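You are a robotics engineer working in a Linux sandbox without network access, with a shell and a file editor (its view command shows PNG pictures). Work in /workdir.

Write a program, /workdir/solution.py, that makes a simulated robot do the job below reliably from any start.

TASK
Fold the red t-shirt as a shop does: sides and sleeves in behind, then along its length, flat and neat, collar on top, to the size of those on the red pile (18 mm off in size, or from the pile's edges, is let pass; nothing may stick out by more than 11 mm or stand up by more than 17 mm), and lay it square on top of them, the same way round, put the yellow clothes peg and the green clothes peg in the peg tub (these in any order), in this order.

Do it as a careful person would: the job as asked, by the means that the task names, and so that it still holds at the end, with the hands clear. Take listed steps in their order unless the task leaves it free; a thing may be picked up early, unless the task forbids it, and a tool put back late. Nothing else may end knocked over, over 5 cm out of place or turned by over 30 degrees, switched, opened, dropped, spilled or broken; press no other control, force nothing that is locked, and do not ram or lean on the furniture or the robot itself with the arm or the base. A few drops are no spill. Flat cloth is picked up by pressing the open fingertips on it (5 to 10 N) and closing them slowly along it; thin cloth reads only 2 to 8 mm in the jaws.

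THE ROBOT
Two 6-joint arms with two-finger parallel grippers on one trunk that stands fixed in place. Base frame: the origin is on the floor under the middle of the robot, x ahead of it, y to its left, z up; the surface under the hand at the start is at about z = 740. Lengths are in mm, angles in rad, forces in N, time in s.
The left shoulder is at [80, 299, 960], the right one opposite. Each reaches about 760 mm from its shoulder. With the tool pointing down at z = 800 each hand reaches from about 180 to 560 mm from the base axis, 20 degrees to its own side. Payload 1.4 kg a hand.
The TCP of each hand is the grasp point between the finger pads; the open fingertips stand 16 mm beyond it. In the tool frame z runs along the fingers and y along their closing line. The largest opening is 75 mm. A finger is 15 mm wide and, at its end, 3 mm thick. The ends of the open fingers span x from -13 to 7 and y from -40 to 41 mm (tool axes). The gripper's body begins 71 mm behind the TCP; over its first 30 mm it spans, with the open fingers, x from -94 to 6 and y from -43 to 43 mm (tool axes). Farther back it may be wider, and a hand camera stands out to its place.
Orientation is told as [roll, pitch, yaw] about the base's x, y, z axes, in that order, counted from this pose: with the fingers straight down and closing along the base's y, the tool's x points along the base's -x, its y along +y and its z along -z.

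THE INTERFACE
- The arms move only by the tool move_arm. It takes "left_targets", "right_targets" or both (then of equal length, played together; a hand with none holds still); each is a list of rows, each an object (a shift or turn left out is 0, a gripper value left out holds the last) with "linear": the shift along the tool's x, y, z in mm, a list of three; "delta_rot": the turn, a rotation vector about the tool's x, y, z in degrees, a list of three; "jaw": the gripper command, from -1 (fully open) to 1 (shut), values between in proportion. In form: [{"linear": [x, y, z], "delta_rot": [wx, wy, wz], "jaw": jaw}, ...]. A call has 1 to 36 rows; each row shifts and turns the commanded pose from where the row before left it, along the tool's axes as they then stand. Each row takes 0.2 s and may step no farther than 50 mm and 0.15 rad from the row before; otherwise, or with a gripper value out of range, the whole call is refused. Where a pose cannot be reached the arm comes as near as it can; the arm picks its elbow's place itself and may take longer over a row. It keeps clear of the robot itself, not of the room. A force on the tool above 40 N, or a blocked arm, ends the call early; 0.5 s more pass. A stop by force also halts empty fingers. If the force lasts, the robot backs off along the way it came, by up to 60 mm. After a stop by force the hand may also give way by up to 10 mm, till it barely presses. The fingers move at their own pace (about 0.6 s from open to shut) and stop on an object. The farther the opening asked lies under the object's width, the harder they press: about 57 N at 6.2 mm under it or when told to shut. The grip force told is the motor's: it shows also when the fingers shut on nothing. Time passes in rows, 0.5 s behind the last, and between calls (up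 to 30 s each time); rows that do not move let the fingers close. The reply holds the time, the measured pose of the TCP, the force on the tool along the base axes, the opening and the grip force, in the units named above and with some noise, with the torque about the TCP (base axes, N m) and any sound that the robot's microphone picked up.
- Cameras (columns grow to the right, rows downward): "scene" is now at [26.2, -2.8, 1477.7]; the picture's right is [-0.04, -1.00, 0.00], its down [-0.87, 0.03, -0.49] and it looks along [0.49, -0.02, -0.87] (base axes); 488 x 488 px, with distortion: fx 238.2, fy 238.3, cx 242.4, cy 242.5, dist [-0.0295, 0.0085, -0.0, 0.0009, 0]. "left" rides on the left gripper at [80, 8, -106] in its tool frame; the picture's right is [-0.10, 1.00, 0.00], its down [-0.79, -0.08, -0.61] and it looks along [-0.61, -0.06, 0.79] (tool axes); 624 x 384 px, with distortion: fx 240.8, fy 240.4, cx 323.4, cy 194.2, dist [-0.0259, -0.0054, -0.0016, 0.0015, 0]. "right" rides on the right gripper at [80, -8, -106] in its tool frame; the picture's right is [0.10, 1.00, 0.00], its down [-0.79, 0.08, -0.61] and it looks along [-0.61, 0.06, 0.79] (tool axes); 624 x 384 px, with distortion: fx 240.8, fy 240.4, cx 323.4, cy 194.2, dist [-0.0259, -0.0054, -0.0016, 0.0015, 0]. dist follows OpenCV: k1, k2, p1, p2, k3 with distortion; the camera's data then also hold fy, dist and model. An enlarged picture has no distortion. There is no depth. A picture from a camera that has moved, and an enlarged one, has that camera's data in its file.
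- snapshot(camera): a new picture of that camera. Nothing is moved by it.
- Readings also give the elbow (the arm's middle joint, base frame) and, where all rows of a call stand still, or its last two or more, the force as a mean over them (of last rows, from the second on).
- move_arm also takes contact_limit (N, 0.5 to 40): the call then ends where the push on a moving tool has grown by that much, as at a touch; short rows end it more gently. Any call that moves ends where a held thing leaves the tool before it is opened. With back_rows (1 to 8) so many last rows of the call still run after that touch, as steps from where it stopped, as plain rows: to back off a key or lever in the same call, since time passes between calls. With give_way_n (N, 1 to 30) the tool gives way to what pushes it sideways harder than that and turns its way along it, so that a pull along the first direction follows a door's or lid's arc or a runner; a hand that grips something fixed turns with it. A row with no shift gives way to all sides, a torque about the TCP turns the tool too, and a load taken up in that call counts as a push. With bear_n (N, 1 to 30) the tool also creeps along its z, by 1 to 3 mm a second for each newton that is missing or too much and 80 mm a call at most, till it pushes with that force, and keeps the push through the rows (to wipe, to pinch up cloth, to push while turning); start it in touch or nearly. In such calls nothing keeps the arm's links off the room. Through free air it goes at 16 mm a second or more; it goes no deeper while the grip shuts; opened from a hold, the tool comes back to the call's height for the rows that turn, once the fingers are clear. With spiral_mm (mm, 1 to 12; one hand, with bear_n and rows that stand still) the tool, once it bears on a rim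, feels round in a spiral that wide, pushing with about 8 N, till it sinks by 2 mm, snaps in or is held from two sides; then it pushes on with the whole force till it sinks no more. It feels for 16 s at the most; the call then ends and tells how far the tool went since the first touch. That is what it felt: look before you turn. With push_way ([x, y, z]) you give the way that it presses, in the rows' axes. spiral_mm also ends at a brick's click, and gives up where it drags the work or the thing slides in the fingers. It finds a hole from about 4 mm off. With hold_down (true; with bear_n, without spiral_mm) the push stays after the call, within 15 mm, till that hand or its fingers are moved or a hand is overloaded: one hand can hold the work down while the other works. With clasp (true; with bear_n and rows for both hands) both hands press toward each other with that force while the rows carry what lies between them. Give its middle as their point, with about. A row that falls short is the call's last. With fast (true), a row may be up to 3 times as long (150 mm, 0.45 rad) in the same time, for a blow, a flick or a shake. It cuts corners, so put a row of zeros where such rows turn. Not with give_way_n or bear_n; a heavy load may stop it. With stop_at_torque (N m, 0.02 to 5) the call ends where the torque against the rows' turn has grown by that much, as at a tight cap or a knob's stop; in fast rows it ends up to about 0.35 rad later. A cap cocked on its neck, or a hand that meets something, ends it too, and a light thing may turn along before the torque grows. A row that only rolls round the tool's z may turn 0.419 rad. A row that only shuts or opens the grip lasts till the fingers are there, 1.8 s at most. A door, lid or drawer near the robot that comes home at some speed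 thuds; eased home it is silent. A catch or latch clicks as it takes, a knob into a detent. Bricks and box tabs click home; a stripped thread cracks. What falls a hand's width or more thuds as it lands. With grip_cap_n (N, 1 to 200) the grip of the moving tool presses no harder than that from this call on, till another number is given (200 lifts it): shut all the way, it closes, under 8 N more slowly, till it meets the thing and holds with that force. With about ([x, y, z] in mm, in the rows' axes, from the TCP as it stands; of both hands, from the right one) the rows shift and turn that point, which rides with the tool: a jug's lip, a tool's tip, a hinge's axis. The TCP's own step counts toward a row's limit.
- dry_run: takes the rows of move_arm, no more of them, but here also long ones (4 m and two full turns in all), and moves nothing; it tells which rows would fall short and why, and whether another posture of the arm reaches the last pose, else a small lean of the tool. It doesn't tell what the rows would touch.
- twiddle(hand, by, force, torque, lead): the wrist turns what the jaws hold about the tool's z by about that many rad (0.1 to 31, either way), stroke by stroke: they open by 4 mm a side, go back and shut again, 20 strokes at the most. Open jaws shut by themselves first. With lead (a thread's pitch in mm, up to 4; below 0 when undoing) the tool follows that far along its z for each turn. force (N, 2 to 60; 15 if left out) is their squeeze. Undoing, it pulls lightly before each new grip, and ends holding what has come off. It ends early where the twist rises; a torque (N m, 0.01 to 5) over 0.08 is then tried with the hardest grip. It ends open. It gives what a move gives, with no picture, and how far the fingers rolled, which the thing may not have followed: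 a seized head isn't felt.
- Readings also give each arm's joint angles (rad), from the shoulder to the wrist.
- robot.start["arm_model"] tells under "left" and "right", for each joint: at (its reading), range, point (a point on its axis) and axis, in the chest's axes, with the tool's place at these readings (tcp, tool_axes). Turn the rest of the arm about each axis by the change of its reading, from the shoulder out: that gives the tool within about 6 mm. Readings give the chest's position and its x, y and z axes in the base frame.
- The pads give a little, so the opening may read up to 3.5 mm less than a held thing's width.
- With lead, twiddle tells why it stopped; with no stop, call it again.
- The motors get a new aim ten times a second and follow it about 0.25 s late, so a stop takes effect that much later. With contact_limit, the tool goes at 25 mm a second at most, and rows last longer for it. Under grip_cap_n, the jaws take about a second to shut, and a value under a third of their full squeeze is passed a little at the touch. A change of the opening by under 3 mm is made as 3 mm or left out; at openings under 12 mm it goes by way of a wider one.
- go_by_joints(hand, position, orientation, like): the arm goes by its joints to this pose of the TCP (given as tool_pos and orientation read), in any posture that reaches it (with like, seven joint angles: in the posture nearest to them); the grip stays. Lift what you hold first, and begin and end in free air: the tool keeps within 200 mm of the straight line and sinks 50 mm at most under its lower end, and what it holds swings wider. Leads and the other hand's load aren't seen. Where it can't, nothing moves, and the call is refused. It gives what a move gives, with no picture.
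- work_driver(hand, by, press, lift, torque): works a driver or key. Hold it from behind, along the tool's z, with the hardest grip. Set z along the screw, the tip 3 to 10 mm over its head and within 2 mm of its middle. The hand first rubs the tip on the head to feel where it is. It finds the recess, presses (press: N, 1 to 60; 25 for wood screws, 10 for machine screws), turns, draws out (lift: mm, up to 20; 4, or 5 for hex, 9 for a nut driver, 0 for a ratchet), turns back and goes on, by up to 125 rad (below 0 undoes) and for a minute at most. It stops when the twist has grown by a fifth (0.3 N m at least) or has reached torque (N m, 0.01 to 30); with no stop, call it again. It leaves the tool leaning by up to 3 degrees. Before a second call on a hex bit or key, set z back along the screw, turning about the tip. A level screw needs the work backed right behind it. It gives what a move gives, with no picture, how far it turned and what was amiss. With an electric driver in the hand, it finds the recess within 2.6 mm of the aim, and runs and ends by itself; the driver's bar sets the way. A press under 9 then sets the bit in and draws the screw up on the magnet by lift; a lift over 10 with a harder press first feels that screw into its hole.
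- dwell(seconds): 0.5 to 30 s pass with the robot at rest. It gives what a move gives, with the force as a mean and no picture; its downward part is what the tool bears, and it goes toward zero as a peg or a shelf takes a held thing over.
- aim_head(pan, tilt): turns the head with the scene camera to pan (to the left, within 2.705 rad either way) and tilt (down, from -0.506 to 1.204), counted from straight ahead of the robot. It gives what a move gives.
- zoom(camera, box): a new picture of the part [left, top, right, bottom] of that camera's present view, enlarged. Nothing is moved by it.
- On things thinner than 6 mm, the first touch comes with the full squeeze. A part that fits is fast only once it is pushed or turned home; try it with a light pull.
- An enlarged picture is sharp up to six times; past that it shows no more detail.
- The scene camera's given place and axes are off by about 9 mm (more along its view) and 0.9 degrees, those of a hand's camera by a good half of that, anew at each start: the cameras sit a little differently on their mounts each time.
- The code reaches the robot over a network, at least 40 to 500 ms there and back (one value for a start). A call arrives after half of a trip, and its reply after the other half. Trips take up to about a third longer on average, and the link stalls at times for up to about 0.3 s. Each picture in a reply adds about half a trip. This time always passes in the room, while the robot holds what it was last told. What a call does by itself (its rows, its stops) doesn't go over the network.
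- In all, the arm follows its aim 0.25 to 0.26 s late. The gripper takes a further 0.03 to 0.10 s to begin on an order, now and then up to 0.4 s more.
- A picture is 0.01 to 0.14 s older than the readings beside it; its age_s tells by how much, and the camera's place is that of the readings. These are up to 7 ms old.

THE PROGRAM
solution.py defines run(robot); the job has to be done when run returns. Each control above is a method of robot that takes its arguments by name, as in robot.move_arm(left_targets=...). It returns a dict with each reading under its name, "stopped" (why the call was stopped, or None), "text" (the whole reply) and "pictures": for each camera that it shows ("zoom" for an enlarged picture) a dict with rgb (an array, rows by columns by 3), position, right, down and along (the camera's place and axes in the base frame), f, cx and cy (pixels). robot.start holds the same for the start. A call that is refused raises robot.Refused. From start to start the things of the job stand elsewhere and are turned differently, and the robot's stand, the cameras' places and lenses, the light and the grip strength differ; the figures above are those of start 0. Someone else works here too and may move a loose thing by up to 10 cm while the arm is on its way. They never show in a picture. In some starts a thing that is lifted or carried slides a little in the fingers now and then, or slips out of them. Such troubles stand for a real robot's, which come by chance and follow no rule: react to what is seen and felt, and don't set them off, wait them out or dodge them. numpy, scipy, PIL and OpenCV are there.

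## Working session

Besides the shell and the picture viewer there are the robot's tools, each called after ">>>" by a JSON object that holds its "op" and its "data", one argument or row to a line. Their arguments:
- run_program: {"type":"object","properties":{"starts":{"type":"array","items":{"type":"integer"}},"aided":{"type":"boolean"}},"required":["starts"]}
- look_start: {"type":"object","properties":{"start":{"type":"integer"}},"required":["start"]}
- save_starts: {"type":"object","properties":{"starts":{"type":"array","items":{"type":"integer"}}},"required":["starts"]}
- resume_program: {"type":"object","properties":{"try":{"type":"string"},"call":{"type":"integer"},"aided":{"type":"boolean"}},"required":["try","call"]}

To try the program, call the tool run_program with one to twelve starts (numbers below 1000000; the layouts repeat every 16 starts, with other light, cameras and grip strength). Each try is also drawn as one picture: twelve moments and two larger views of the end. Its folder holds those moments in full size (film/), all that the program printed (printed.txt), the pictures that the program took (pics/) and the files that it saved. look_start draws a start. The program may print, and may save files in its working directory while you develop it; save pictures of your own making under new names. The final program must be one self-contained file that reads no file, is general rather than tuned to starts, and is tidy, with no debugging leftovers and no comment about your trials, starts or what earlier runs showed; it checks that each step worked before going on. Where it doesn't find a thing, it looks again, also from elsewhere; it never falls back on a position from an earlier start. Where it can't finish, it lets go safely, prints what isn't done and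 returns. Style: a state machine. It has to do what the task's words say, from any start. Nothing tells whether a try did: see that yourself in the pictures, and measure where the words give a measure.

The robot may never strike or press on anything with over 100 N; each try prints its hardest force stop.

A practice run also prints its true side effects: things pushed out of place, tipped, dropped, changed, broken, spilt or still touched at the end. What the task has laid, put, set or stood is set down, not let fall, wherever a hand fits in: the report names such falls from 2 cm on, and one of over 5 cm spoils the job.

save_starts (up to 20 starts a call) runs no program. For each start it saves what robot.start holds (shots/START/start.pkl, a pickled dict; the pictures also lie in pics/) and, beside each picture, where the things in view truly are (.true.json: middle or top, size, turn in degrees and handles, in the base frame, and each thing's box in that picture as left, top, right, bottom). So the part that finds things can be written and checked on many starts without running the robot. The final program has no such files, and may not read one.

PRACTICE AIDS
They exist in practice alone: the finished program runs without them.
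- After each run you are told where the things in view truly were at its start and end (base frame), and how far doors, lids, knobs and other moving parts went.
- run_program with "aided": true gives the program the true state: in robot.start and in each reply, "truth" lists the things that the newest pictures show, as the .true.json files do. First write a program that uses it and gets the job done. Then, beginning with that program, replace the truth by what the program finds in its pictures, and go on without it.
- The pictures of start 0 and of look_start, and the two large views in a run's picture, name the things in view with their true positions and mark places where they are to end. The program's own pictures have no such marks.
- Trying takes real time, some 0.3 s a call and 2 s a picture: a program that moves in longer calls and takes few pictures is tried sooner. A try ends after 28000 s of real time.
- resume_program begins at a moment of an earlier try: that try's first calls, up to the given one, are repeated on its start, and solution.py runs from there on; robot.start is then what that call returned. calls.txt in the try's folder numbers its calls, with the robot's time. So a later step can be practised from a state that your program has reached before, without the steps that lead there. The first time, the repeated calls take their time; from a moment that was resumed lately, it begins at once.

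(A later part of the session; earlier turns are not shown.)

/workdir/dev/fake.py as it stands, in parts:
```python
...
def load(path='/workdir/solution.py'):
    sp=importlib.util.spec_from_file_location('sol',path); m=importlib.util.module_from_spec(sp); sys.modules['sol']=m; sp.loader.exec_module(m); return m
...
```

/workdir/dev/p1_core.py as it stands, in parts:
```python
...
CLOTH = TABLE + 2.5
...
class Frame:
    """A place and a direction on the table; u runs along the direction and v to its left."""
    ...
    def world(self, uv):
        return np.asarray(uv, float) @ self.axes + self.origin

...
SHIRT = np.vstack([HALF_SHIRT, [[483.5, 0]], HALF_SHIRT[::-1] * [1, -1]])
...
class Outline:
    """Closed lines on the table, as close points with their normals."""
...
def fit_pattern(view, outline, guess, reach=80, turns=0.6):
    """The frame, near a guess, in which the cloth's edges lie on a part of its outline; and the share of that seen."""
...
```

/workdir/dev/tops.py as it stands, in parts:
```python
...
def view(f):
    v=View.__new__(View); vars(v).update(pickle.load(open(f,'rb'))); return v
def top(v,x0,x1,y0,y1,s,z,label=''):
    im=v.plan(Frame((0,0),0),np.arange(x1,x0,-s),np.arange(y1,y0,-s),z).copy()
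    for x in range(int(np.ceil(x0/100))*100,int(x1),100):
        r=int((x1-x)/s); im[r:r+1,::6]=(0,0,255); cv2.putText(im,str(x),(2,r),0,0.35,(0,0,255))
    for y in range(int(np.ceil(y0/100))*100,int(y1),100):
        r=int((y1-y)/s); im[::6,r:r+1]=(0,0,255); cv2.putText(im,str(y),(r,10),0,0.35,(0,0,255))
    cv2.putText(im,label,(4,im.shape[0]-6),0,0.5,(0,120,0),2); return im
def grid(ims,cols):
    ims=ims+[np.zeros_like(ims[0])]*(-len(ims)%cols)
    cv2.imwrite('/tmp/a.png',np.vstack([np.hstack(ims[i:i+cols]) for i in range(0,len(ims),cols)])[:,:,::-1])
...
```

```bash
cd /workdir && cat dev/e6.py dev/t_fake.py dev/fake.py dev/tops.py dev/mont.py
```

```text
FAKE = False
PARK = {"left": (np.array([290., 260, 930]), attitude(-0.1)), "right": (np.array([230., -540, 930]), attitude(-0.9))}
WIDTH, LENGTH = 215., 244.
def err(body, *sides):
    for side in sides:
        a = body.arms[side]; p, R = a.pose(); g, G = a.goal()
        log(f"{side} at {p} err {p-g} w {a.width}")
def calibrate(body, eyes):
    body.travel(PARK)
    view = eyes.aim(-0.3, 1.0)
    shirt = find_flat_shirt(view)
    close = eyes.close_up(shirt.world(SHIRT))
    shots = []
    yc = shirt.origin[1]
    for side, a, b in (("right", (320, max(yc - 250, -480)), (600, 0)), ("left", (310, -190), (540, min(yc + 330, 170)))):
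        arm = body.arms[side]
        for k, pose in enumerate(survey_poses(arm, shirt, a, b, 14)):
            try: body.travel({side: pose})
            except Trouble: continue
            shots.append((side, arm.joints, eyes.hand_picture(side)))
        if side == 'right':
            body.travel({side: (np.array([330., -330, 1000]), attitude(-0.9))})
            save_pic('pileright', eyes.hand_picture(side)['rgb'])
            body.travel({side: (np.array([450., -50, 830]), attitude(0.5, 0.3))})
            eyes.scene(); pv = eyes.close_up(np.array([[250, -350], [700, -800]]), 20); save_pic('pile', pv.rgb); pickle.dump(vars(pv), open('pile.pkl', 'wb'))
        body.travel({side: PARK[side]})
        eyes.fit_mount(side, [p for s, q, p in shots if s == side])
    shirt, mis = eyes.fit_arms(shots, shirt)
    eyes.fit_scene(close, shirt)
    log('misfit', mis); log('shirt', shirt.origin, np.degrees(shirt.angle))
    pickle.dump((body.robot.start, shots, vars(close), shirt.origin, shirt.angle), open('cal.pkl', 'wb'))
    eyes.scene()
    return shirt

class Job:
    def __init__(self, robot):
        self.lay = layout_of(robot); self.robot = robot = Spy(robot)
        self.body = Body(robot); self.eyes = Eyes(self.body); self.left, self.right = self.body.arms['left'], self.body.arms['right']
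    def shot(self, name, hands=(), box=((220, 220), (720, -540))):
        v = self.eyes.close_up(np.array(box), 30); save_pic(name, v.rgb); pickle.dump(vars(v), open(name + '.pkl', 'wb'))
        for s in hands:
            h = self.eyes.hand_view(s); save_pic(name + s, h.rgb); pickle.dump(vars(h), open(name + s + '.pkl', 'wb'))
        return v
    def mark(self, name):
        state = dict(arms={s: {k: v for k, v in vars(a).items()} for s, a in self.body.arms.items()}, eyes=(self.eyes.shift, self.eyes.spin), n=self.robot.n,
                     job={k: (vars(v) if isinstance(v, Frame) else v) for k, v in vars(self).items() if k not in ('robot', 'body', 'eyes', 'left', 'right')})
        pickle.dump(state, open('state_' + name + '.pkl', 'wb')); log('=====', name, self.robot.n)
    def gauge(self, p): return self.shirt.world(self.true0.local(np.array(p)))
    def setup(self):
        self.shirt = calibrate(self.body, self.eyes)
        T = self.robot.seen
        t = T['red t-shirt']; hem = np.array(t['own_corners'])[:2, :2].mean(0); self.true0 = Frame(hem, bearing(np.array(t['neck'][:2]) - hem))
        top = max([t for t in self.robot.piles], key=lambda t: t['centre'][2])
        self.pile = Frame(self.gauge(top['centre']), wrap(np.radians(top['yaw'] + 90)) + self.shirt.angle - self.true0.angle)
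        self.pile_box = np.array([at(p, z) for p in self.pile.world(rectangle(LENGTH + 40, WIDTH + 40)) for z in (740, 781)])
        left = min([T['peg tub']['centre'][1] - 75] + [T[n]['centre'][1] - 40 for n in ('green clothes peg', 'yellow clothes peg')])
        right = self.pile.world(rectangle(LENGTH, WIDTH))[:, 1].max()
        self.y_hem = min(left - 20, max(100, right + 530)); log('y_hem', self.y_hem, left, right)

    def turn_over(self):
        body, shirt, left, right = self.body, self.shirt, self.left, self.right
        hem_u, shoulder_u, fold_v = 13.0, 459.0, WIDTH / 2
        span = shoulder_u - hem_u
        hem = shirt.world([hem_u, fold_v])
        pinch(body, {"left": pinch_pose(left, hem, shirt.angle)})
        u = shoulder_u
        while np.linalg.norm(shirt.world([u, fold_v]) - right.base) > 600:
            u -= 5
        shoulder = shirt.world([u, fold_v])
        direction = right.outward(shoulder) - 0.8
        if u < shoulder_u - 20:
            gap = min(u - hem_u - 20, 410)
            body.glide({"left": (at(shoulder - gap * heading(shirt.angle), CLOTH + np.sqrt((span - 15) ** 2 - gap ** 2)), attitude(shirt.angle, -0.2))})
        body.glide({"left": (at(shoulder - 415 * heading(direction), CLOTH + 90), attitude(direction, 0.1))})
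        upper = Outline([SHIRT], lambda u, v: (u > 400) & (v > -100))
        v0 = self.shot('a1')
        body.travel({"right": (at(shoulder - 130 * heading(right.outward(shoulder) - 0.3), CLOTH + 130), attitude(right.outward(shoulder) - 0.3, 0.1))})
        view = self.eyes.hand_view('right'); save_pic('a1right', view.rgb); pickle.dump(vars(view), open('a1right.pkl', 'wb'))
        guess = Frame(shoulder - Frame((0, 0), shirt.angle - 0.25).world([shoulder_u, fold_v]), shirt.angle - 0.25)
        fits = [fit_pattern(v, upper, guess) for v in (view, v0)]
        for frame, share in fits: log('upper', shoulder, frame.world([shoulder_u, fold_v]), np.degrees(frame.angle), share)
        frame = fits[0][0] if fits[0][1] > 0.7 * fits[1][1] else fits[1][0]
        t = self.robot.seen['red t-shirt']; a, b = self.gauge(t['neck']), self.gauge(t['own_corners'][3])
        ang = bearing(b - a) - bearing([387 - 483.5, 274]); tf = Frame(a - Frame((0, 0), ang).world([483.5, 0]), ang)
        log('truth', tf.world([shoulder_u, fold_v]), np.degrees(ang))
        if np.linalg.norm(tf.world([shoulder_u, fold_v]) - frame.world([shoulder_u, fold_v])) > 25 and not FAKE: frame = tf; log('USING TRUTH')
        shoulder = frame.world([shoulder_u, fold_v])
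        yaw = 0.6 * right.outward(shoulder) + 0.4 * frame.angle
        pinch(body, {"right": pinch_pose(right, shoulder, yaw)})
        self.shot('a2', ['right'])
        starts = {s: body.arms[s].goal() for s in SIDES}
        line = starts["right"][0] - starts["left"][0]
        middle = starts["left"][0] + line / 2
        taut = span + self.opt['taut']
        ys = {"left": self.y_hem - hem_u, "right": self.y_hem - shoulder_u}
        ends = {"left": attitude(-np.pi / 2, 0.25, 1.3), "right": attitude(-np.pi / 2, 0, 1.3)}
        tops = {"left": np.array([745, ys["left"], 1075]), "right": np.array([745, ys["right"], 1145])}
        for s in SIDES:
            while body.arms[s].solve((tops[s], ends[s]), 0.1) is None:
                tops[s][0] -= 10
        def apart(centre, direction, length):
            return {s: centre + k * length / 2 * unit(direction) for s, k in (("left", -1), ("right", 1))}
        top, across = (tops["left"] + tops["right"]) / 2, tops["right"] - tops["left"]
        paths = {s: [] for s in SIDES}
        for t in fractions(16):
            early = min(1, 2 * t)
            direction = at(heading(bearing(line) + t * wrap(bearing(across) - bearing(line))), (line[2] + early * (across[2] - line[2])) / span)
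            points = apart(middle + (top - middle) * [t ** 1.5, t, min(1, 1.4 * t)], direction, np.linalg.norm(line) + t * (taut - np.linalg.norm(line)))
            for s in SIDES:
                paths[s].append((points[s], blend(starts[s], (top, ends[s]), t)[1]))
        body.follow(paths)
        err(body, *SIDES); save_pic('a3', self.eyes.scene().rgb)
        paths = {s: [] for s in SIDES}
        for t in fractions(20):
            centre = np.array([top[0] + t * (280 - top[0]), top[1], np.interp(t, [0, 0.12, 0.88, 1], [top[2], 1040, 770, 752])])
            points = apart(centre, across * [max(0, 1 - 2 * t), 1, max(0, 1 - 2 * t)], np.interp(t, [0.9, 1], [taut, span + 5]))
            for s in SIDES:
                paths[s].append((points[s], blend((top, ends[s]), (top, attitude(-np.pi / 2, 0, 0.45)), min(1, t / 0.7))[1]))
        body.follow(paths)
        err(body, *SIDES); self.shot('a4', SIDES)
        let_go(body, SIDES)
        self.strip = Frame((280 + fold_v, self.y_hem), -np.pi / 2)

    def look(self, name, z):
        self.body.travel(PARK)
        return self.strip.local(cloth_outline(self.shot(name), z, self.pile_box))

    def fold_side(self):
        body = self.body
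        outline = self.look('b0', TABLE + 4)
        offset, slope = border(outline, 30, 440, -1)
        corners = {"left": furthest(outline, [-1, 1]) + [14, -13], "right": furthest(outline, [0.2, 1]) + [-3, -22]}
        log('near edge', offset, np.degrees(slope), corners, 'top', outline[:, 0].max())
        poses = {s: pinch_pose(body.arms[s], self.strip.world(c), body.arms[s].outward(self.strip.world(c))) for s, c in corners.items()}
        pinch(body, poses)
        self.shot('b1', SIDES)
        paths = {}
        for s, (u, v) in corners.items():
            depth = v - (offset + slope * u + WIDTH) - 3
            start = body.arms[s].goal()
            end = self.strip.world([u + 2 * depth * slope, v - 2 * depth])
            paths[s] = [(at(start[0][:2] + t * (end - start[0][:2]), TABLE + 19 + 0.75 * depth * np.sin(np.pi * t)), blend(start, (start[0], attitude(0.0, 0.5)), t)[1]) for t in fractions(14)]
        body.follow(paths)
        err(body, *SIDES); self.shot('b2', SIDES)
        let_go(body, SIDES)

    def measure_strip(self, outline, start, end):
        (near, near_slope), (far, far_slope) = border(outline, start, end, -1), border(outline, start, end, 1)
        log('widths', [far - near + (far_slope - near_slope) * u for u in (start, end)], 'u', outline[:, 0].min(), outline[:, 0].max())
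        world = self.strip.world(outline)
        frame = Frame(self.strip.world([0, (near + far) / 2]), self.strip.angle + np.arctan((near_slope + far_slope) / 2))
        self.strip = Frame(frame.world([frame.local(world)[:, 0].max() - 499, 0]), frame.angle)
        return self.strip.local(world)

    def fold_length(self):
        body = self.body
        outline = self.measure_strip(self.look('c0', TABLE + 5), 30, 440)
        strip = self.strip
        if self.opt['hands'] == 1:
            hem = outline[(np.abs(outline[:, 1]) < 20) & (outline[:, 0] < 100), 0].mean()
            spots = {"right": np.array([hem + 10, 0])}
            yaws = {"right": (0.3 * max(0, self.y_hem) / 100, 0.0)}
        else:
            spots = {"left": furthest(outline, [-1, -0.6]) + [15, 20], "right": furthest(outline, [-1, 0.6]) + [15, -20]}
            yaws = {"left": (-self.opt['cyaw'], 0.45), "right": (self.opt['cyaw'], 0.45)}
        log('spots', spots)
        poses = {s: pinch_pose(body.arms[s], strip.world(spots[s]), *yaws[s], z=CLOTH + 1) for s in spots}
        if len(poses) == 2:
            body.travel({s: (p + [0, 70 if s == 'left' else -70, 70], R) for s, (p, R) in poses.items()})
        pinch(body, poses)
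        self.shot('c1', list(spots))
        starts = {s: body.arms[s].goal() for s in spots}
        if len(spots) == 2:
            drag = max(0, -280 - strip.world([499, 0])[1])
            height, lead = 190, 150 - drag
            body.glide({s: (at(strip.world(spots[s] + [lead - 50, 0]), TABLE + height), starts[s][1]) for s in spots})
            view = self.shot('c2')
            outline = strip.local(cloth_outline(view, TABLE + 5, self.pile_box))
            top = outline[:, 0].max(); log('top', top, 499 - drag)
        else:
            top = 499
        starts = {s: body.arms[s].goal() for s in spots}
        paths = {}
        for s in spots:
            u0, z0 = strip.local(starts[s][0])[0], starts[s][0][2] - TABLE
            u1 = top - 5 - 12
            apex = top - 250
            knots = [u0, max(apex - 25, u0 + 1), max(apex + 25, u0 + 2), u1]
            paths[s] = []
            for t in fractions(18):
                u = u0 + t * (u1 - u0)
                tool = starts[s][1] if len(spots) == 2 else blend(starts[s], (starts[s][0], attitude(0.0, 0.0, 0.0) @ turn([-0.5 * 0, 0, 0])), t)[1]
                paths[s].append((at(strip.world([u, spots[s][1]]), TABLE + np.interp(u, knots, [z0, 215, 215, 28])), tool))
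        body.follow(paths)
        err(body, *spots); self.shot('c3', list(spots))
        let_go(body, list(spots))
        self.strip = Frame(strip.world([top - 499, 0]), strip.angle)

    def stack(self):
        body, right = self.body, self.right
        outline = self.measure_strip(self.look('d0', TABLE + 8), 285, 450)
        strip, pile = self.strip, self.pile
        offset, slope = border(outline[:, ::-1], -80, 80, -1)
        log('fold edge', offset, np.degrees(slope), 'length', 499 - offset)
        inset, opening = self.opt['grip']
        spot = strip.world([offset + inset, 0])
        pinch(body, {"right": pinch_pose(right, spot, strip.angle + np.pi / 2, z=CLOTH + 2)}, opening)
        self.shot('d1', ['right'])
        start = right.goal()
        yaw = strip.angle + np.pi / 2
        path = [(at(strip.world([offset + inset + 200 * t, 0]), start[0][2] + 290 * t), attitude(yaw)) for t in fractions(10)]
        body.follow({"right": path})
        self.shot('d2', ['right'], box=((220, 100), (820, -700)))
        top = at(pile.world([LENGTH / 2 + 40, 0]), 781 + LENGTH)
        body.glide({"right": (top + 10 * UP, attitude(pile.angle - np.pi / 2, 0, 0.9))})
        save_pic('d3', self.eyes.scene().rgb); err(body, 'right')
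        path = []
        for t in fractions(16):
            u = LENGTH / 2 + 40 - t * (LENGTH + 40 - 12)
            path.append((at(pile.world([u, 0]), 781 + np.interp(t, [0, 0.85, 1], [LENGTH, 35, 18])), attitude(pile.angle - np.pi / 2, 0, np.interp(t, [0, 1], [0.9, 0.5]))))
        body.follow({"right": path})
        err(body, 'right'); self.shot('d4', ['right'], box=pile.world(rectangle(300, 300)))
        let_go(body, ['right'], 35)
        body.glide({"right": (at(pile.world([-30, 0]), 930), attitude(pile.angle, -0.3))})
        self.shot('d5', ['right'], box=pile.world(rectangle(300, 300)))
        body.travel({"right": (np.array([400., -100, 930]), attitude(0.5))})
        self.shot('d6', box=pile.world(rectangle(300, 300)))

def run(robot):
    job = Job(robot)
    job.opt = dict(zip(('taut', 'hands', 'cyaw', 'grip'), {0: (20, 2, 0.8, (12, 60)), 1: (30, 1, 0, (12, 60)), 3: (10, 2, 1.1, (5, 50)), 4: (20, 1, 0, (25, 60)), 6: (30, 2, 0.8, (15, 74)), 9: (20, 2, 1.1, (12, 40)), 10: (20, 1, 0, (5, 50)), 15: (20, 2, 0.9, (20, 74))}[job.lay]))
    try:
        for step in (job.setup, job.turn_over, job.fold_side, job.fold_length, job.stack):
            job.mark(step.__name__); step()
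    except Trouble as e:
        print('trouble', e); log('trouble', e); save_pic('trouble', job.eyes.scene().rgb)
    print('t', job.robot.t)
import sys; sys.path.insert(0,'/workdir/dev')
from fake import *
from layouts import PILE
os.makedirs('/tmp/f',exist_ok=True); os.chdir('/tmp/f'); open('log.txt','w')
m=load(); m.FAKE=True; del sys.modules['sol']
for s in map(int,sys.argv[1:]):
    st=pickle.load(open(f'/workdir/shots/{s}/start.pkl','rb'))
    T={}
    for f in glob.glob(f'/workdir/shots/{s}/pics/*.true.json'):
        for t in json.load(open(f))['things']: T[t['name']]=t
    p=PILE.get(s,(420,-660,0)); T['folded red t-shirt']=dict(name='folded red t-shirt',centre=[p[0],p[1],771],yaw=p[2]-90)
    st['truth']=list(T.values()); t=T['red t-shirt']; hem=np.array(t['own_corners'])[:2,:2].mean(0)
    m.find_flat_shirt=lambda v: m.Frame(hem,m.bearing(np.array(t['neck'][:2])-hem))
    m.Eyes.fit_arms=lambda self,shots,shirt:(shirt,0); m.Eyes.fit_scene=lambda *a:0; m.Eyes.fit_mount=lambda *a:0
    m.fit_pattern=lambda v,o,g:(g,1)
    def outline(view,z,pile):
        fr=sys._getframe(1); job=fr.f_locals['self']; name=fr.f_locals.get('name','c2')
        P=m.Outline([m.SHIRT]).points; P[:,1]=np.maximum(P[:,1],-107)
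        if name>='c': P[:,1]=np.minimum(P[:,1],107)
        if name>='d': P[:,0]=np.maximum(P[:,0],255)
        if name=='c2': P[:,0]-=fr.f_locals['drag']
        return job.strip.world(P)
    m.cloth_outline=outline
    try: print(s,end=' '); m.run(Fake(m,st))
    except Exception as e:
        import traceback; print(s,traceback.format_exc()[-600:])
"""kinematic stand-in to catch coding errors before a real run"""
import sys,pickle,numpy as np,importlib.util,os,json,glob
def load(path='/workdir/solution.py'):
    sp=importlib.util.spec_from_file_location('sol',path); m=importlib.util.module_from_spec(sp); sys.modules['sol']=m; sp.loader.exec_module(m); return m
class Fake:
    class Refused(Exception): pass
    def __init__(s,m,st):
        s.m=m; s.start=st; s.A={h:m.Arm(h,st) for h in m.SIDES}; s.cmd={h:s.A[h].command for h in s.A}; s.r={k:v for k,v in st.items() if k!='arm_model'}; s.r.update(text='',stopped=None,time_s=0.); s.trace=[]
    def move_arm(s,**k):
        n=0
        for h in s.A:
            rows=k.get(h+'_targets',[]); n=max(n,len(rows)); assert len(rows)<=36
            for row in rows:
                p,R=s.cmd[h]; d=np.array(row.get('linear',[0,0,0.])); w=np.radians(row.get('delta_rot',[0,0,0.]))
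                assert np.linalg.norm(d)<=50 and np.linalg.norm(w)<=0.15
                s.cmd[h]=p,R=p+R@d,R@s.m.turn(w)
                q=s.A[h].unchain(p+R@s.m.TIP,R[None])[0]
                s.r[h+'_joint angles']=list(np.r_[q[:2],0,q[2:]])
                if 'jaw' in row: s.r[h+'_width']=max(3,(1-row['jaw'])*37.5)
        s.r['time_s']+=0.2*n+0.5
        return dict(s.r)
    def dry_run(s,**k): return dict(text='every row is in reach',stopped=None)
    def __getattr__(s,name):
        def f(**k):
            r=dict(s.r); P=dict(s.start['pictures']); P['zoom']=P['scene']; r['pictures']=P; return r
        return f
"""tops.py COLS x0 x1 y0 y1 scale z files(pkl)... -> /tmp/a.png top views"""
import sys,pickle; sys.path.insert(0,'/workdir/dev')
from p1_core import *
def view(f):
    v=View.__new__(View); vars(v).update(pickle.load(open(f,'rb'))); return v
def top(v,x0,x1,y0,y1,s,z,label=''):
    im=v.plan(Frame((0,0),0),np.arange(x1,x0,-s),np.arange(y1,y0,-s),z).copy()
    for x in range(int(np.ceil(x0/100))*100,int(x1),100):
        r=int((x1-x)/s); im[r:r+1,::6]=(0,0,255); cv2.putText(im,str(x),(2,r),0,0.35,(0,0,255))
    for y in range(int(np.ceil(y0/100))*100,int(y1),100):
        r=int((y1-y)/s); im[::6,r:r+1]=(0,0,255); cv2.putText(im,str(y),(r,10),0,0.35,(0,0,255))
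    cv2.putText(im,label,(4,im.shape[0]-6),0,0.5,(0,120,0),2); return im
def grid(ims,cols):
    ims=ims+[np.zeros_like(ims[0])]*(-len(ims)%cols)
    cv2.imwrite('/tmp/a.png',np.vstack([np.hstack(ims[i:i+cols]) for i in range(0,len(ims),cols)])[:,:,::-1])
if __name__=='__main__':
    import os
    a=[float(v) for v in sys.argv[2:8]]
    grid([top(view(f),*a,f.split('start')[-1][:-4]) for f in sys.argv[8:] if os.path.exists(f)],int(sys.argv[1]))
import sys,glob,os
from PIL import Image,ImageDraw
def mont(files,out,cols=4,h=400):
    ims=[Image.open(f).convert('RGB') for f in files]
    ims=[i.resize((int(i.width*h/i.height),h),Image.LANCZOS) for i in ims]
    for i,f in zip(ims,files): ImageDraw.Draw(i).text((3,3),os.path.basename(f)[:-4],fill=(255,255,0))
    rows=[ims[i:i+cols] for i in range(0,len(ims),cols)]
    W=max(sum(i.width for i in r) for r in rows)
    M=Image.new('RGB',(W,h*len(rows)))
    for k,r in enumerate(rows):
        x=0
        for i in r: M.paste(i,(x,k*h)); x+=i.width
    M.save(out)
if __name__=='__main__':
    mont(sys.argv[3:],'/tmp/a.png',int(sys.argv[1]),int(sys.argv[2]))
```

View /workdir/start0/pics/000_scene.png

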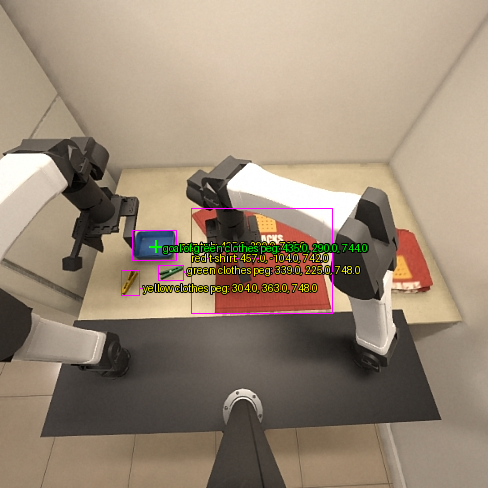

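```bash
cd /workdir && cat dev/layouts.py | head -30; python3 - <<'E'
import json,glob,numpy as np
for s in range(16):
    T={}
    for f in glob.glob(f'shots/{s}/pics/*.true.json'):
        for t in json.load(open(f))['things']: T[t['name']]=t
    sh=T['red t-shirt']; hem=np.array(sh['own_corners'])[:2,:2].mean(0); d=np.array(sh['neck'][:2])-hem
    g=lambda n:(tuple(int(v) for v in T[n]['centre'][:2]),int(T[n].get('yaw',0))) if n in T else None
    print(s,'hem',hem.round(),round(np.degrees(np.arctan2(d[1],d[0])),1),'tub',g('peg tub'),'green',g('green clothes peg'),'yellow',g('yellow clothes peg'))
print(T['peg tub']); print(T['green clothes peg']); print(list(T))
E
ls runs/018_start0; python3 dev/mont.py 3 430 runs/018_start0/a2right.jpg runs/018_start0/a3.jpg runs/018_start0/a4.jpg runs/018_start0/pile.jpg runs/018_start0/pileright.jpg runs/018_start4/pile.jpg
```

```text
import json,glob,numpy as np,cv2
PILE={0:(363,-525,-1),1:(358,-585,5),2:(455,-680,0),4:(370,-723,-2),5:(457,-684,-20),6:(436,-666,1),7:(347,-588,-12),8:(361,-420,2),9:(362,-474,13),12:(593,-609,-12),14:(362,-510,6),15:(383,-491,4)}
def things(s):
    T={}
    for f in glob.glob(f'/workdir/shots/{s}/pics/*.true.json'):
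        for t in json.load(open(f))['things']: T.setdefault(t['name'],t)
    return T
if __name__=='__main__':
    ims=[]
    for s in range(16):
        T=things(s); im=np.full((300,440,3),255,np.uint8)
        P=lambda p:np.int32(np.c_[(520-np.asarray(p)[:,1])/3.3,(950-np.asarray(p)[:,0])/3.3])
        def box(c,size,yaw,col):
            a=np.radians(yaw); R=np.array([[np.cos(a),np.sin(a)],[-np.sin(a),np.cos(a)]])
            cv2.polylines(im,[P(np.array([[1,1],[1,-1],[-1,-1],[-1,1]])*np.array(size[:2])/2@R+c[:2])],True,col,1)
        for y in range(-800,501,100): cv2.line(im,tuple(P([[0,y]])[0].tolist()),tuple(P([[950,y]])[0].tolist()),(235,235,235) if y else (170,170,170))
        for x in range(0,901,100): cv2.line(im,tuple(P([[x,-900]])[0].tolist()),tuple(P([[x,520]])[0].tolist()),(235,235,235))
        box(np.array([80,0]),[170,800],0,(0,0,0))
        c=np.array(T['red t-shirt']['own_corners'])[:,:2]; cv2.polylines(im,[P(np.vstack([c[:3],[T['red t-shirt']['neck'][:2]],c[3:]]))],True,(0,0,255))
        o=[]
        for n,col in (('yellow clothes peg',(0,160,200)),('green clothes peg',(0,160,0)),('peg tub',(255,0,0))):
            if n in T: t=T[n]; box(np.array(t['centre']),t['size'],t['yaw'],col); o.append((t['centre'][:2],t['yaw']))
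            else: o.append(None)
        pl=[t for n,t in T.items() if 'folded' in n]
        if s in PILE: box(np.array(PILE[s]),[244,215],PILE[s][2],(0,0,160))
        print(s,c[:2].mean(0),o,[(t['centre'],t.get('size')) for t in pl][:1])
        cv2.putText(im,str(s),(5,20),0,0.6,(0,0,0)); ims.append(im)
    cv2.imwrite('/tmp/a.png',np.vstack([np.hstack(ims[i:i+4]) for i in range(0,16,4)]))
0 hem [ 197. -104.] 0.0 tub ((435, 290), -90) green ((339, 225), -67) yellow ((304, 363), 162)
1 hem [ 188. -188.] 0.8 tub ((435, 190), -90) green ((238, 128), 124) yellow ((345, 145), -109)
2 hem [ 248. -257.] 1.5 tub ((485, 140), -90) green ((364, -13), -179) yellow ((382, 193), 110)
3 hem [ 234. -245.] 0.0 tub ((485, 140), -90) green ((342, 43), -178) yellow ((335, 137), -81)
4 hem [ 234. -295.] 0.0 tub ((485, 90), -90) green ((310, 54), -146) yellow ((322, 144), -77)
5 hem [ 264. -282.] -1.7 tub ((535, 90), -90) green ((391, 12), 108) yellow ((337, 168), -113)
6 hem [ 184. -245.] 0.0 tub ((435, 140), -90) green ((281, 74), 4) yellow ((217, 217), -1)
7 hem [ 200. -200.] 1.2 tub ((435, 190), -90) green ((350, 44), -141) yellow ((282, 242), 173)
8 hem [234. -95.] 0.0 tub ((485, 290), -90) green ((265, 125), 168) yellow ((362, 314), 3)
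9 hem [ 194. -100.] 2.5 tub ((435, 290), -90) green ((264, 244), 26) yellow ((219, 344), -113)
10 hem [ 184. -245.] 0.0 tub ((435, 140), -90) green ((301, 75), -15) yellow ((241, 176), 33)
11 hem [ 234. -245.] 0.0 tub ((485, 140), -90) green ((269, 12), 141) yellow ((349, 176), -128)
12 hem [ 284. -195.] 0.0 tub ((486, 226), 57) green ((440, 34), 178) yellow ((299, 234), 112)
13 hem [ 234. -245.] 0.0 tub ((485, 140), -90) green ((379, 36), -4) yellow ((330, 168), -107)
14 hem [192. -98.] -1.1 tub ((435, 290), -90) green ((373, 141), -29) yellow ((323, 427), -7)
15 hem [256. -90.] -1.0 tub ((485, 290), -90) green ((297, 273), 60) yellow ((366, 388), -112)
{'name': 'peg tub', 'centre': [485.0, 290.0, 760.0], 'size': [135.0, 100.0, 40.0], 'yaw': -90.0, 'tilt': 0, 'foot_top_z': [740.0, 780.0], 'box': [312, 156, 389, 211]}
{'name': 'green clothes peg', 'centre': [297.0, 273.0, 748.0], 'size': [80.0, 23.0, 16.0], 'yaw': 60.0, 'tilt': 0, 'foot_top_z': [740.0, 756.0], 'box': [308, 53, 361, 90]}
['red t-shirt', 'yellow clothes peg', 'tub', 'green clothes peg', 'peg tub']
a1.jpg
a1.pkl
a1right.jpg
a1right.pkl
a2.jpg
a2.pkl
a2right.jpg
a2right.pkl
a3.jpg
a4.jpg
a4.pkl
a4left.jpg
a4left.pkl
a4right.jpg
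a4right.pkl
b0.jpg
b0.pkl
b1.jpg
b1.pkl
b1left.jpg
b1left.pkl
b1right.jpg
b1right.pkl
b2.jpg
b2.pkl
b2left.jpg
b2left.pkl
b2right.jpg
b2right.pkl
c0.jpg
c0.pkl
cal.pkl
calls.txt
film
film.png
log.txt
pics
pile.jpg
pile.pkl
pileright.jpg
printed.txt
solution.py
state_fold_length.pkl
state_fold_side.pkl
state_setup.pkl
state_turn_over.pkl
trouble.jpg
```

View /tmp/a.png

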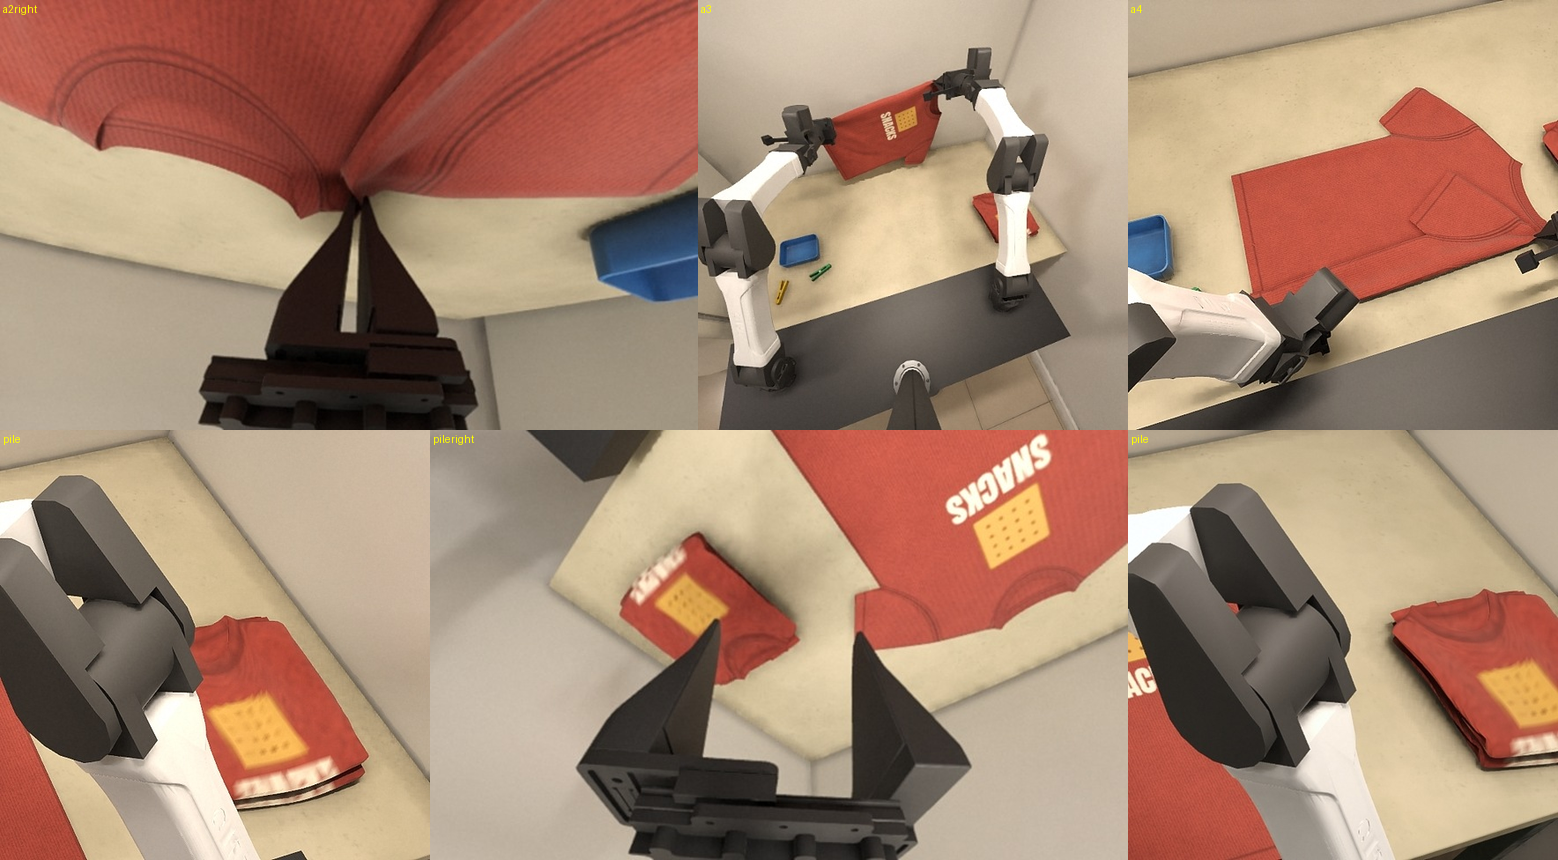

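```bash
cd /workdir && grep -h -E "upper|truth|pinch pose|closed" runs/018_start{0,3,4,15}/log.txt | cut -c1-150 | head -50; cat > dev/t_sh.py <<'E'
import sys; sys.path.insert(0,'/workdir/dev')
from tops import *
ims=[]
for s in sys.argv[2:]:
    d=f'runs/{sys.argv[1]}_start{s}/'
    st=pickle.load(open(d+'state_turn_over.pkl','rb'))['job']; shirt=Frame(st['shirt']['origin'],st['shirt']['angle'])
    base=np.array([60,-300.]); u=459
    while np.linalg.norm(shirt.world([u,107.5])-base)>600: u-=5
    sh=shirt.world([u,107.5])
    part=Outline([SHIRT],lambda u,v:(u>300)&(v>50))
    for n in ('a1','a1right'):
        v=view(d+n+'.pkl')
        guess=Frame(sh-Frame((0,0),shirt.angle).world([459,107.5]),shirt.angle)
        f,share=fit_pattern(v,part,guess,100,0.7)
        print(s,n,sh.round(),f.world([459,107.5]).round(),round(np.degrees(f.angle)),round(share,2))
        im=top(v,350,800,-350,250,1.5,CLOTH,f'{s} {n}')
        for p in f.world(np.vstack([part.points[::4],[[459,107.5]]])): cv2.circle(im,(int((250-p[1])/1.5),int((800-p[0])/1.5)),1,(0,255,255),-1)
        ims.append(im)
grid(ims,4)
E
python3 dev/t_sh.py 018 0 3 4 15
```

```text
pinch pose left [215.   -5.3 744.9] [ -7.7 -20.1  -0. ]
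closed left [-0.7  1.6  2.8] 3.0
upper [585.8 -18.4] [525.4  36.7] 6.350881150111285 0.9662921348314607
upper [585.8 -18.4] [520.5  35.8] 6.904655927657764 0.9662921348314607
truth [519.5  35. ] 8.151643304660166
pinch pose right [525.4  36.7 745.2] [24.1 22.9 -0. ]
closed right [-4.3 -3.1 -0.1] 4.0
pinch pose left [545.   82.  744.2] [-24.2  14.3  -0. ]
pinch pose right [ 621.5 -276.   744.9] [ 2.5 20.1 -0. ]
closed left [-6.2 -1.6 -2. ] 4.0
closed right [-5.   0.  -4.1] 4.0
pinch pose left [300.4  92.9 746.5] [-45.8  25.8  -0. ]
pinch pose right [440.4  88.6 746.5] [45.8 25.8 -0. ]
pinch pose left [ 255.1 -139.6  743.5] [ 0.4 -8.6 -0. ]
closed left [-2.  -0.3  0.9] 2.6
upper [ 636.1 -137. ] [600.5 -92.8] 12.010934627164405 0.6404494382022472
upper [ 636.1 -137. ] [ 619.6 -205.5] -41.10883156678613 0.5280898876404494
truth [ 592.8 -102.3] 7.74688764764693
pinch pose right [600.5 -92.8 745.2] [17.4 22.9 -0. ]
closed right [-3.3 -2.9 -1. ] 3.0
pinch pose left [543.5 -32.  745.5] [-34.5  25.8  -0. ]
pinch pose right [ 636.5 -387.   745.5] [-8.6 25.8 -0. ]
closed left [-3.2  1.9 -2.3] 2.6
closed right [-2.7  0.5 -1.5] 3.7
pinch pose left [304.6 -30.5 746.5] [-63.   25.8  -0. ]
pinch pose right [438.6 -28.  746.5] [63.  25.8 -0. ]
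closed left [-3.2  4.1 -1.4] 5.2
closed right [-4.1 -0.   2.6] 4.4
pinch pose left [ 239.  -192.2  743.9] [ 21.  -11.5  -2.9]
closed left [-3.9  4.8  1.3] 1.6
upper [ 649.8 -205.8] [ 637.  -159.4] -0.7099468474468197 0.651685393258427
upper [ 649.8 -205.8] [ 644.4 -195.8] -8.695617377687752 0.6067415730337079
truth [ 639.1 -191.2] -5.272083783932146
pinch pose right [ 639.1 -191.2  745.5] [ 4.3 25.8 -0. ]
closed right [-6.4  0.4 -4.7] 4.1
pinch pose left [258.1  10.6 743.2] [-1.3 -5.7 -0. ]
closed left [-2.1  1.5  2.7] 3.2
upper [574.    3.5] [559.3 -70.3] -24.36516203527294 0.5955056179775281
upper [574.    3.5] [551.2 -67.6] -24.13626335169231 0.5730337078651685
truth [502.6  62.3] 20.694285842674702
pinch pose right [502.6  62.3 745.2] [31.9 22.9 -0. ]
closed right [-4.1 -2.2  0.6] 3.9
pinch pose left [536.  112.  743.5] [-21.6   8.6  -0. ]
pinch pose right [ 620.  -244.5  744.9] [ 5.6 20.1 -0. ]
closed left [-5.5 -1.4 -1.8] 3.0
closed right [-7.5  0.1 -5.4] 3.9
pinch pose left [304.4 116.2 746.5] [-51.6  25.8  -0. ]
pinch pose right [444.4 113.3 746.5] [51.6 25.8 -0. ]
0 a1 [586. -18.] [529.  26.] 8 0.79
0 a1right [586. -18.] [525.  41.] 9 1.0
3 a1 [ 636. -137.] [ 607. -106.] 11 0.65
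3 a1right [ 636. -137.] [ 609. -106.] 11 1.0
4 a1 [ 650. -206.] [ 647. -195.] -4 0.63
4 a1right [ 650. -206.] [ 650. -196.] -4 0.99
15 a1 [574.   4.] [546.  33.] 18 0.68
15 a1right [574.   4.] [528.  62.] 22 0.89
```

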